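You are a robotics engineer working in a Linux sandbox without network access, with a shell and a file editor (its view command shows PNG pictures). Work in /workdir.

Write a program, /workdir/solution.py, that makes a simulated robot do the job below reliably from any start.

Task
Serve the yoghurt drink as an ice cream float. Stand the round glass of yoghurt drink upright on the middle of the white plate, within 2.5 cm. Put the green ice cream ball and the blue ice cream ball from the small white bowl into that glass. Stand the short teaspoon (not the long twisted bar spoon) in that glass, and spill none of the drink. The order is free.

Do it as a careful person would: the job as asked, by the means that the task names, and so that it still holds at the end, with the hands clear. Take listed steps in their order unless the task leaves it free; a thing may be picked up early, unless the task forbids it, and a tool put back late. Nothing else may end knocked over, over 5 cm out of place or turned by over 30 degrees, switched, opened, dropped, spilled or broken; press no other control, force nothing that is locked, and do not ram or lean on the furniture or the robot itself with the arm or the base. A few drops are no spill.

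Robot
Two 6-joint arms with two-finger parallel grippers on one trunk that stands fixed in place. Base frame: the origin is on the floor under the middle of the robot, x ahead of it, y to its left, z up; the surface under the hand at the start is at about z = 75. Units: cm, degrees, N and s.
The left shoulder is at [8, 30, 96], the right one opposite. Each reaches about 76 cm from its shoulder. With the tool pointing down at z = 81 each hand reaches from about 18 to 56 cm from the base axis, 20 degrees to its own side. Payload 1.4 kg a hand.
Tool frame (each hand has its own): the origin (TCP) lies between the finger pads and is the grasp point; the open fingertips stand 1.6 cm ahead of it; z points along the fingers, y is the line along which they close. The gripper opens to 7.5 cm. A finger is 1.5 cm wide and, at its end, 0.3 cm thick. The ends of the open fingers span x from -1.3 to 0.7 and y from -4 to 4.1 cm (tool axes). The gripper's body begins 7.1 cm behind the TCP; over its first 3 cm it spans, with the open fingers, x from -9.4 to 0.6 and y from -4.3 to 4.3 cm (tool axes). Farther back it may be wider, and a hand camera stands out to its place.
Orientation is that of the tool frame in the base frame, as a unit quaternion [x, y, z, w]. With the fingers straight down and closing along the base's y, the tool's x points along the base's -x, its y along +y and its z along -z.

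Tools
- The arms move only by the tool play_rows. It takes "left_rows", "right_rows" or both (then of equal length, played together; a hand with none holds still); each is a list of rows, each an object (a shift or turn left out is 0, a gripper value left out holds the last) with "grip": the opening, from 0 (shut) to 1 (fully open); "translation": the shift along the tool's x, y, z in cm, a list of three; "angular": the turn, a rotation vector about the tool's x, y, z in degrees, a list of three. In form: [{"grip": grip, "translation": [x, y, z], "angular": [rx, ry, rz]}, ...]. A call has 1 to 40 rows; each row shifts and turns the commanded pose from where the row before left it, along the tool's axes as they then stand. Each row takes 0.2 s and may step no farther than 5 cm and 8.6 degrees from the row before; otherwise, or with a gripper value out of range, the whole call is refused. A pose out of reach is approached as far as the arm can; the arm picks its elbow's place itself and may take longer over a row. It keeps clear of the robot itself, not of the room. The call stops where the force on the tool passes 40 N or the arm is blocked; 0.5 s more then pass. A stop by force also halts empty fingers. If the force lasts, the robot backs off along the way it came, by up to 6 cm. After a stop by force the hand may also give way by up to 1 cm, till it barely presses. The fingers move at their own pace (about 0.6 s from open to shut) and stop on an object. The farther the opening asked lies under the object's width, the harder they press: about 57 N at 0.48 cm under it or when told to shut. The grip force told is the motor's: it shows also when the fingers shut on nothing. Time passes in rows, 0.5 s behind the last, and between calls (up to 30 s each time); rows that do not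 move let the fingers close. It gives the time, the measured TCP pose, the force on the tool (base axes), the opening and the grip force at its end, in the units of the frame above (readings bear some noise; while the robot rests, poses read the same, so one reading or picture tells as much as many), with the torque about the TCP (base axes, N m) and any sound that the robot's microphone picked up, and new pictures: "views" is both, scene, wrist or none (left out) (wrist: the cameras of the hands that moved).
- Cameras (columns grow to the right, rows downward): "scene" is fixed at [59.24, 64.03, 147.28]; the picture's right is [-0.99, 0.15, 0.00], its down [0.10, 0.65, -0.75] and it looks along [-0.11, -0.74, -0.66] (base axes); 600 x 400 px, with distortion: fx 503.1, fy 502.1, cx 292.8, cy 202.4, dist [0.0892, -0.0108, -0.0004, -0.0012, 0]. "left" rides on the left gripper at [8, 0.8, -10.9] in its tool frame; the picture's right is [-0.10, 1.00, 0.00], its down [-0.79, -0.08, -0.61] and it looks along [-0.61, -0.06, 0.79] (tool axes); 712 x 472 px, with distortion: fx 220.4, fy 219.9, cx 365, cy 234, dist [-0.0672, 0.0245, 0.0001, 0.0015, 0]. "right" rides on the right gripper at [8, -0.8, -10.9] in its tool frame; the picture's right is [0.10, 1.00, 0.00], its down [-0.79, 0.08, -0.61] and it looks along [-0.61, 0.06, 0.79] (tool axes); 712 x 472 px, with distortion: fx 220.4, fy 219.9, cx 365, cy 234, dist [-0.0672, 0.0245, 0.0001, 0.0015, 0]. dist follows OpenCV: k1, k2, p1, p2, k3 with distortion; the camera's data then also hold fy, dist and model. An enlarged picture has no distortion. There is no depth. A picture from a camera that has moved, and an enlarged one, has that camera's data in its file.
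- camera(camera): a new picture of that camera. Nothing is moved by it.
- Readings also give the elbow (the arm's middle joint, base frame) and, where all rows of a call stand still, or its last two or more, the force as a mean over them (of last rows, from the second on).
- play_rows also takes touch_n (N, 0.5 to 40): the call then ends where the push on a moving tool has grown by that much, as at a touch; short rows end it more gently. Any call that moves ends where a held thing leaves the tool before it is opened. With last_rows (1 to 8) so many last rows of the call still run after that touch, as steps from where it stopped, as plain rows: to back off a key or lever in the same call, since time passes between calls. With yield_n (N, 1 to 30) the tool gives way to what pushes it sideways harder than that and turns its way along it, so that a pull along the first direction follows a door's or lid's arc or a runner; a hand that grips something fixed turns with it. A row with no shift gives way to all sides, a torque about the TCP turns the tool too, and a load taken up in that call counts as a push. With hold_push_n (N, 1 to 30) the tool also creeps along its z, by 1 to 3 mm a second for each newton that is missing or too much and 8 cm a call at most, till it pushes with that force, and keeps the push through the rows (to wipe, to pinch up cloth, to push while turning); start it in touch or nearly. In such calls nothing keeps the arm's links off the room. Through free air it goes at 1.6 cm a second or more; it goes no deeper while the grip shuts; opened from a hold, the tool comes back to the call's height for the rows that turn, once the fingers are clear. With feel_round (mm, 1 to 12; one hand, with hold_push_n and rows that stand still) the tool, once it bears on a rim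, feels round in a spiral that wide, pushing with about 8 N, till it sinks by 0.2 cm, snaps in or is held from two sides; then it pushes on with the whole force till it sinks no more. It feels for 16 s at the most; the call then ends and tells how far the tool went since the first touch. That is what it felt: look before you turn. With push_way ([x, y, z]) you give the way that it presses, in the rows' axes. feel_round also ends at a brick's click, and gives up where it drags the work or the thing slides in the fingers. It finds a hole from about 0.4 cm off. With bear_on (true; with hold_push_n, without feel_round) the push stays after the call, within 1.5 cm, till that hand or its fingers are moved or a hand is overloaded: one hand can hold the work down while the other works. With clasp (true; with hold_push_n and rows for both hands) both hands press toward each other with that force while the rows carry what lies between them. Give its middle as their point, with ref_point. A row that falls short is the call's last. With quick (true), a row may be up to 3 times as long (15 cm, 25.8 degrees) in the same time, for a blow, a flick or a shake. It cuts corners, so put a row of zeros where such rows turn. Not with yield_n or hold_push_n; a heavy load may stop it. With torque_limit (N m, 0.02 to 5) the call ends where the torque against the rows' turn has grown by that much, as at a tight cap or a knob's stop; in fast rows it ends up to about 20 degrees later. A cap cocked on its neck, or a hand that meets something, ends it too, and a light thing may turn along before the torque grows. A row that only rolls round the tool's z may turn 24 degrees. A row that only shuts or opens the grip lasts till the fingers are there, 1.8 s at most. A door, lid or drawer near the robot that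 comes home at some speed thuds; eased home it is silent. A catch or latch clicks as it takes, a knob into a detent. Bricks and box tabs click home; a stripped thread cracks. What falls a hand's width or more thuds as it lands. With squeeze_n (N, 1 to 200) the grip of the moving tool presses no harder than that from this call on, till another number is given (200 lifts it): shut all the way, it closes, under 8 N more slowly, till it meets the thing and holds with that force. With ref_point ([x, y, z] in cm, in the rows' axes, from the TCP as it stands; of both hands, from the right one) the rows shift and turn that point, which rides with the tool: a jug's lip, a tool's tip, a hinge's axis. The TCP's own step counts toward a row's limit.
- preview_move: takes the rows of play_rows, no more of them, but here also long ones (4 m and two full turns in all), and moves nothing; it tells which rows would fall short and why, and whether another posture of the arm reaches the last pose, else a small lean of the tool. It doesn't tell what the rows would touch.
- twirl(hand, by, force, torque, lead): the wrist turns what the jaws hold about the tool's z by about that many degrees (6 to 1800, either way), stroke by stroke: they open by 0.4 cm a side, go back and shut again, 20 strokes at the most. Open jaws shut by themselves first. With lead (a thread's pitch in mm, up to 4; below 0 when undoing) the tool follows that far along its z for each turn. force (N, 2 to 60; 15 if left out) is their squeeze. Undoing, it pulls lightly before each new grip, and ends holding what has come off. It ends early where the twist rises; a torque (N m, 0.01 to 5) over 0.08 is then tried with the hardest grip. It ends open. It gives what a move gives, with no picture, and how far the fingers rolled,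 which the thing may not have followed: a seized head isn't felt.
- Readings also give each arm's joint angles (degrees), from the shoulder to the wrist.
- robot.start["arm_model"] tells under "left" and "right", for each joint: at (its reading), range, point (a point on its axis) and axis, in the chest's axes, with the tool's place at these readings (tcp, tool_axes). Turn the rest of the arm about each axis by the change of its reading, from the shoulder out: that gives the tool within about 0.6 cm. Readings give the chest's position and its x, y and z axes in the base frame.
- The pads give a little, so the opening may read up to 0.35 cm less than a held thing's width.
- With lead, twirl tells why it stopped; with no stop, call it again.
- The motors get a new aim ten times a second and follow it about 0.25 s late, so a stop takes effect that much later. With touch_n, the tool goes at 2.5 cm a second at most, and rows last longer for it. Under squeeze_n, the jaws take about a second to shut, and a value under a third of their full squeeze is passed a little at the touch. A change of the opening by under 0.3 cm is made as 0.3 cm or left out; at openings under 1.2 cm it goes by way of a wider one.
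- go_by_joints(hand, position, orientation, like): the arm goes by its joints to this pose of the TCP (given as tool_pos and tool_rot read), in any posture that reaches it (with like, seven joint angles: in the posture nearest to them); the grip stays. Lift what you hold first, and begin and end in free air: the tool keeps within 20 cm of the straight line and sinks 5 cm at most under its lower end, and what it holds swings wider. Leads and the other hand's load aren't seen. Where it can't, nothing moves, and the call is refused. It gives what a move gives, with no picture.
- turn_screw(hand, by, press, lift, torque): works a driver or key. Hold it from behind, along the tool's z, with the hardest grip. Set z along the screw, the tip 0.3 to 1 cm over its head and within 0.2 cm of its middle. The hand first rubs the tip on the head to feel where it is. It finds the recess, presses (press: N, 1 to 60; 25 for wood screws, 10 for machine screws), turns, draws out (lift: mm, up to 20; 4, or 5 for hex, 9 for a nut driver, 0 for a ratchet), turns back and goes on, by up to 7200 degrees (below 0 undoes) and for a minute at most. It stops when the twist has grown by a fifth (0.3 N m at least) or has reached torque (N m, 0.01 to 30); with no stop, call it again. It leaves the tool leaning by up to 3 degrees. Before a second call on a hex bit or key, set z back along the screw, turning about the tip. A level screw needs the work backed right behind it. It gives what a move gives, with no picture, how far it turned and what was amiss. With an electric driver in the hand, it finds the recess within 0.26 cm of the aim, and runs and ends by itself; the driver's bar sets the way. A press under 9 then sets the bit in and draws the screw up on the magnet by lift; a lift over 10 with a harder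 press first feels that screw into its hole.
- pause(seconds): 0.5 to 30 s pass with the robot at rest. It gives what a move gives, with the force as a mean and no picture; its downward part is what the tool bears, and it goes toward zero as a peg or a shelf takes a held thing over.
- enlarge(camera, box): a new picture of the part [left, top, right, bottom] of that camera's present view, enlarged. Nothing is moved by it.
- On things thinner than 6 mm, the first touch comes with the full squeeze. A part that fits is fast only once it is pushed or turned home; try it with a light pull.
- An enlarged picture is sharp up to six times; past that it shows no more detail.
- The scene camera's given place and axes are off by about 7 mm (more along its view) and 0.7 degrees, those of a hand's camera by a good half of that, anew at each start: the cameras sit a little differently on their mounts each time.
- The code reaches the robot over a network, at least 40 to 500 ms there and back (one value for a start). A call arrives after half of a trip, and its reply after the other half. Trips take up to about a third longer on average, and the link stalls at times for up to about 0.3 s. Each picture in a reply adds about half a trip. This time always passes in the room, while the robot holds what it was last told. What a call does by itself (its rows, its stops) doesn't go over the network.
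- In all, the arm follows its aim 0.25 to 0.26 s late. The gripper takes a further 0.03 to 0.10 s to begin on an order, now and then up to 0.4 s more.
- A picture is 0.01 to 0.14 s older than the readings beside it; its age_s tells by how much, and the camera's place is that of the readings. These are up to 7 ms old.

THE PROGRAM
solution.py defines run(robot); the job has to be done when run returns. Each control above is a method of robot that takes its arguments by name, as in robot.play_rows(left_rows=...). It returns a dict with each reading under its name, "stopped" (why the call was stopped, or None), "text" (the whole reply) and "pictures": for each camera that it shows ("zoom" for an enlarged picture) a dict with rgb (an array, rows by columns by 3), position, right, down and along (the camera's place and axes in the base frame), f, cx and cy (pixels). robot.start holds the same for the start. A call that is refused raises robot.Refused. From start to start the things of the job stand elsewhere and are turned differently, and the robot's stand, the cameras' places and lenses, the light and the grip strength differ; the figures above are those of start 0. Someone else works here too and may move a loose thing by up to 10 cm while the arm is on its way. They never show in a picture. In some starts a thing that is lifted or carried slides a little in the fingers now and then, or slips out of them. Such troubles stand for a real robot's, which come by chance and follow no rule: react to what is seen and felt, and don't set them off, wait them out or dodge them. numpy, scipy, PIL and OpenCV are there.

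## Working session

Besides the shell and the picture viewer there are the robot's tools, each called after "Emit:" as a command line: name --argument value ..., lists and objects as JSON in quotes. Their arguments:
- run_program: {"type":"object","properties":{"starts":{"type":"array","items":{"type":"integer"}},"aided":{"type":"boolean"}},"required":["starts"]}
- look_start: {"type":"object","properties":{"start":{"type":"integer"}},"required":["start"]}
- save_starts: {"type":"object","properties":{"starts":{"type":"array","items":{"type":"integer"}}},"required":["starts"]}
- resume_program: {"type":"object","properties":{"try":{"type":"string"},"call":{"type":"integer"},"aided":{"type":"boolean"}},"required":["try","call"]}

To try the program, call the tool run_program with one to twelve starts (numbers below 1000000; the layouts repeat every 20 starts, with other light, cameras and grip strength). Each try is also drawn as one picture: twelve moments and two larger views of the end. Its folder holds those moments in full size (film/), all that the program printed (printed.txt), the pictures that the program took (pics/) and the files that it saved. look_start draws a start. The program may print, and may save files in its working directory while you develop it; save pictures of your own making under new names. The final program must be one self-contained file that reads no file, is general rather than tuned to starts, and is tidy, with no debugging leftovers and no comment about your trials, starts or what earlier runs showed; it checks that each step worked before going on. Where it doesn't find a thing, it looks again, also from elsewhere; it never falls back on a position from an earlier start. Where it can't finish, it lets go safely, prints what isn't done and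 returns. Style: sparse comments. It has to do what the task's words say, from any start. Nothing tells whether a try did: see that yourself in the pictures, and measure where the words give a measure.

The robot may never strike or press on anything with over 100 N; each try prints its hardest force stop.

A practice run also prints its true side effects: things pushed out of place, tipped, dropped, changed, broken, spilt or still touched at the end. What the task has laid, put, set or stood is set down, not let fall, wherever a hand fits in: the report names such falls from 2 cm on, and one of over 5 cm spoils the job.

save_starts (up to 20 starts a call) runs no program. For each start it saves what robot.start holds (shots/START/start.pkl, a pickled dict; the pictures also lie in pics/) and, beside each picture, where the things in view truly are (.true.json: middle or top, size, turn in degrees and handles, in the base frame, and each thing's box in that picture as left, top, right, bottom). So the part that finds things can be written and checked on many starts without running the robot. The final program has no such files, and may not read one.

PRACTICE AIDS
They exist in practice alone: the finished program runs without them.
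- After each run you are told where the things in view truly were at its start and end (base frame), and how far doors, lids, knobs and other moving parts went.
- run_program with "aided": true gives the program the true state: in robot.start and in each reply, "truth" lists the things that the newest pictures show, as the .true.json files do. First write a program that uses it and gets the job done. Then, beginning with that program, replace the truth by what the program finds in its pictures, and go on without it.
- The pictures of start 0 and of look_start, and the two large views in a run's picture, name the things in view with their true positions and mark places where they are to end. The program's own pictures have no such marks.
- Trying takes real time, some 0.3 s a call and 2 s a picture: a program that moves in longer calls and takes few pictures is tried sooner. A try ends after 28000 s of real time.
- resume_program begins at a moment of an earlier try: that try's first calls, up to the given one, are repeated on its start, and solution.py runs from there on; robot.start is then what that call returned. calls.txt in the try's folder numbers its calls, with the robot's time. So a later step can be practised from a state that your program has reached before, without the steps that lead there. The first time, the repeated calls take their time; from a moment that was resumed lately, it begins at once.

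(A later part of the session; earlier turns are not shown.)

```bash
cd /workdir/runs/067_start187 && ls pics/*_zoom.png pics/*_scene.png && python3 -c "
import cv2,glob,numpy as np
s=sorted(glob.glob('pics/*_scene.png'))
a=cv2.imread(s[0]);b=cv2.imread(s[-1])
z=cv2.imread(sorted(glob.glob('pics/*_zoom.png'))[-1])
print(a.shape,z.shape)
top=np.hstack([cv2.resize(x,(900,600),interpolation=cv2.INTER_CUBIC) for x in (a,b)])
z=cv2.resize(z,(int(z.shape[1]*600/z.shape[0]),600),interpolation=cv2.INTER_CUBIC)
bot=np.zeros((600,1800,3),np.uint8);bot[:,:z.shape[1]]=z
cv2.imwrite('/tmp/b.png',np.vstack([top,bot]))
"
```

```text
pics/000_scene.png
pics/005_scene.png
pics/048_scene.png
pics/086_scene.png
pics/213_scene.png
pics/303_zoom.png
(400, 600, 3) (475, 712, 3)
```

View /tmp/b.png

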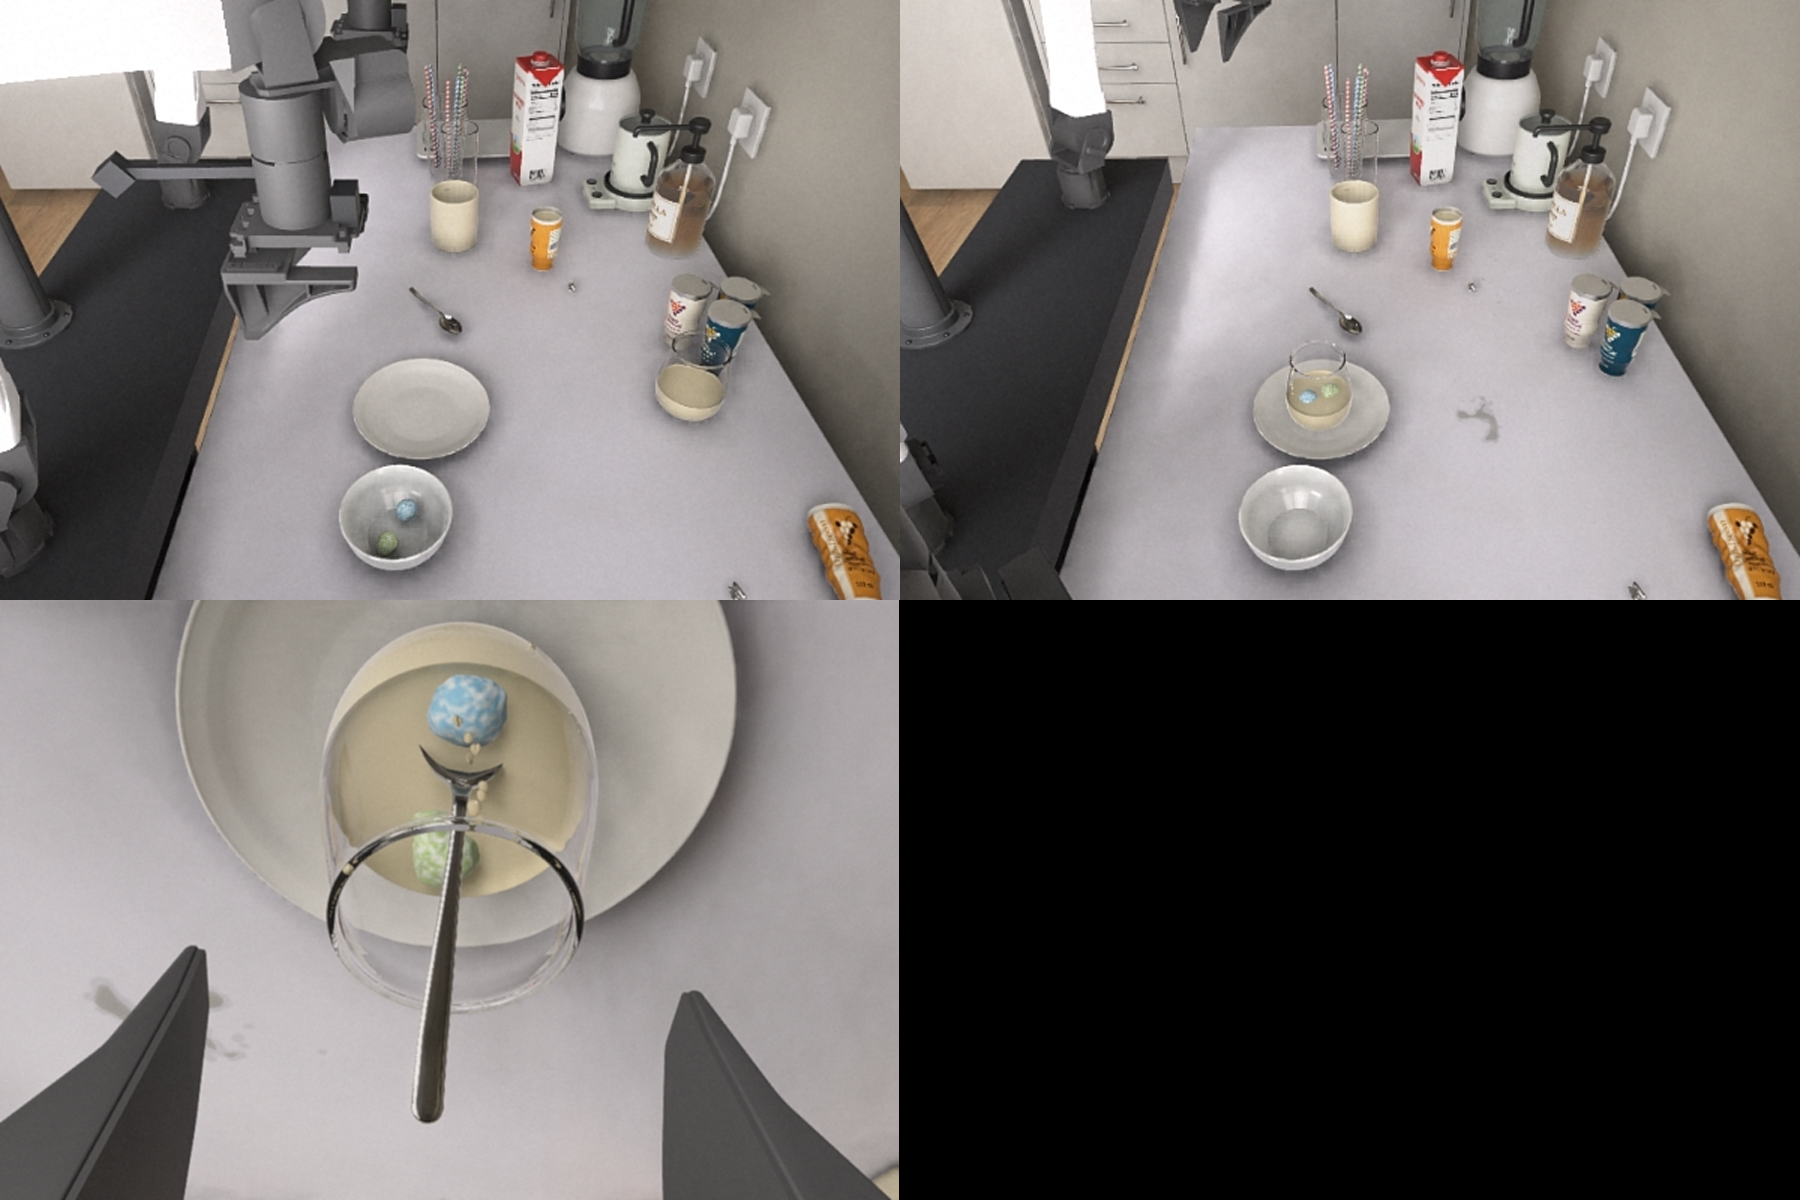

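```bash
cd /workdir/runs/067_start187 && sed -n 30,90p calls.txt | cut -c1-170 && python3 -c "
import cv2,glob,numpy as np
s=['pics/005_scene.png','pics/048_scene.png','pics/086_scene.png','pics/213_scene.png']
ims=[cv2.resize(cv2.imread(f)[190:340,220:520],(900,450),interpolation=cv2.INTER_CUBIC) for f in s]
for im,f in zip(ims,s): cv2.putText(im,f[5:8],(6,28),0,1,(0,0,255),2)
cv2.imwrite('/tmp/b.png',np.vstack([np.hstack(ims[:2]),np.hstack(ims[2:])]))
"
```

```text
30 59.2 s camera
31 62.3 s play_rows
32 62.4 s camera
33 65.6 s play_rows
34 65.7 s camera
35 70.0 s play_rows
36 73.5 s play_rows
37 73.6 s camera
38 77.6 s play_rows
39 79.4 s play_rows
40 79.6 s camera
41 82.7 s play_rows
42 82.9 s camera
43 85.7 s play_rows
44 85.9 s camera
45 88.1 s play_rows
46 88.3 s camera
47 91.2 s play_rows
48 91.3 s camera
49 94.1 s play_rows
50 94.3 s camera
51 95.2 s camera
52 98.0 s play_rows
53 99.8 s play_rows
54 101.7 s play_rows
55 104.1 s play_rows
56 105.7 s pause
57 107.9 s play_rows
58 111.6 s play_rows
59 114.4 s play_rows
60 114.5 s camera
61 116.5 s play_rows
62 116.6 s camera
63 119.3 s play_rows
64 119.4 s camera
65 123.3 s play_rows
66 127.0 s play_rows
67 127.1 s camera
68 131.1 s play_rows
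69 132.9 s play_rows
70 133.1 s camera
71 135.9 s play_rows
72 136.0 s camera
73 138.9 s play_rows
74 139.0 s camera
75 141.4 s play_rows
76 141.5 s camera
77 144.2 s play_rows
78 144.3 s camera
79 146.5 s play_rows
80 148.6 s play_rows
81 148.8 s camera
82 150.0 s camera
83 152.8 s play_rows
84 154.6 s play_rows
85 156.1 s play_rows
86 157.9 s play_rows
87 158.1 s camera
88 161.2 s play_rows
89 161.4 s camera
90 164.4 s play_rows
```

View /tmp/b.png

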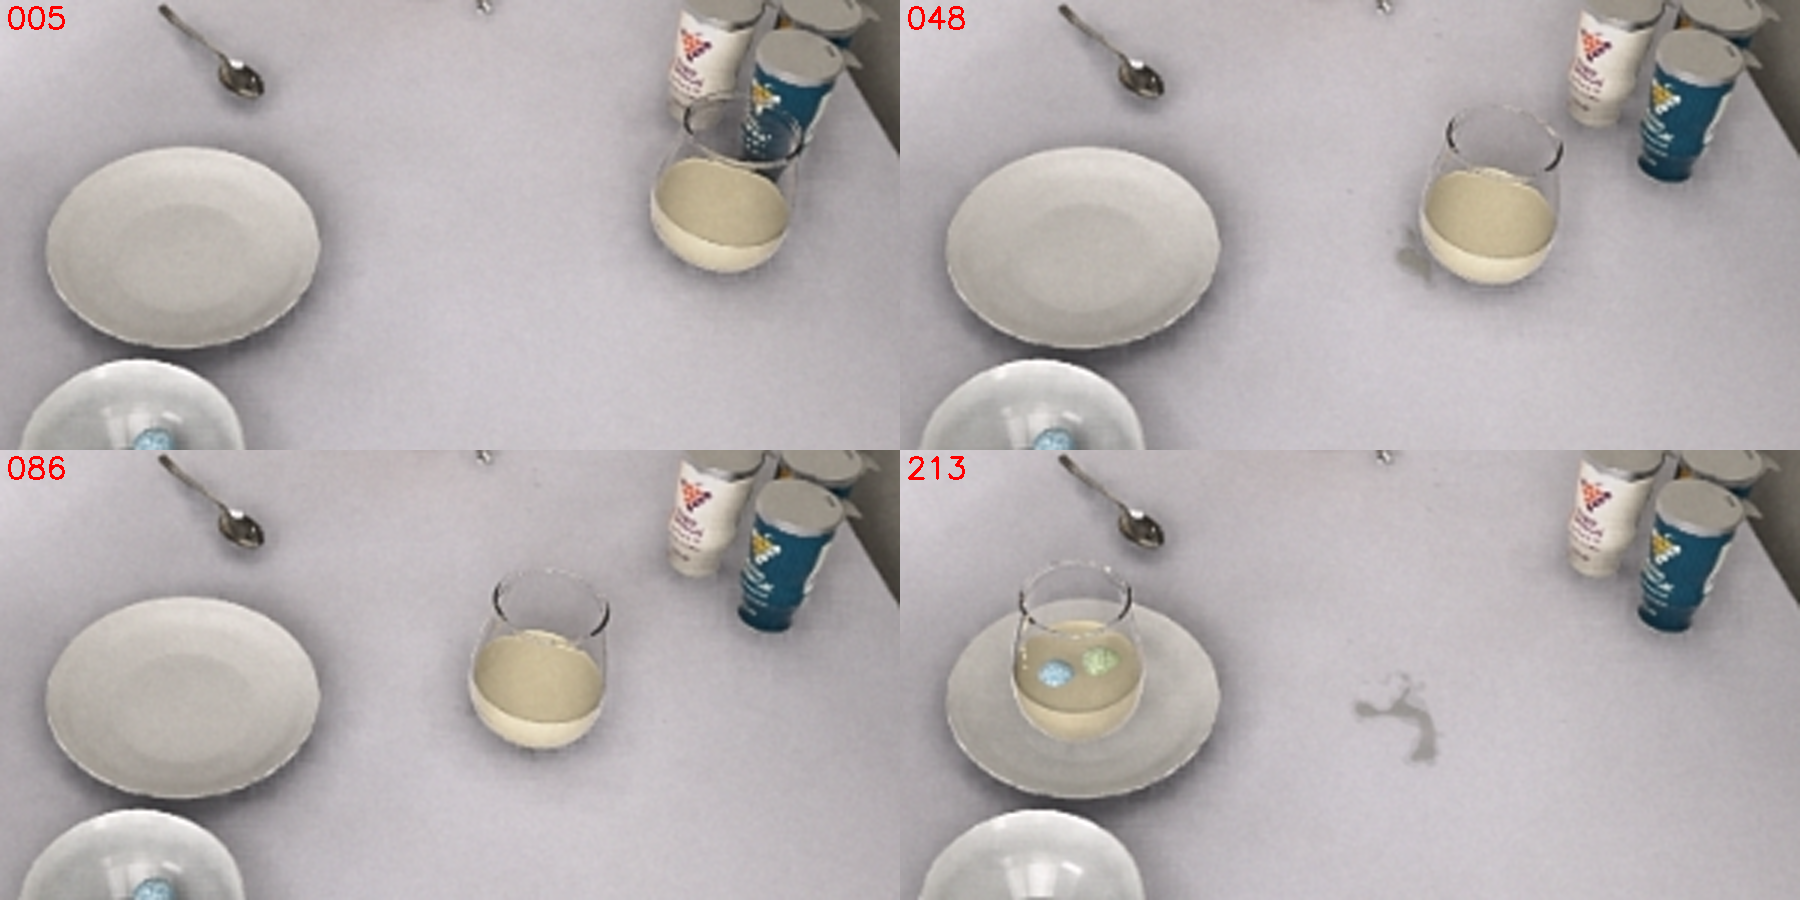

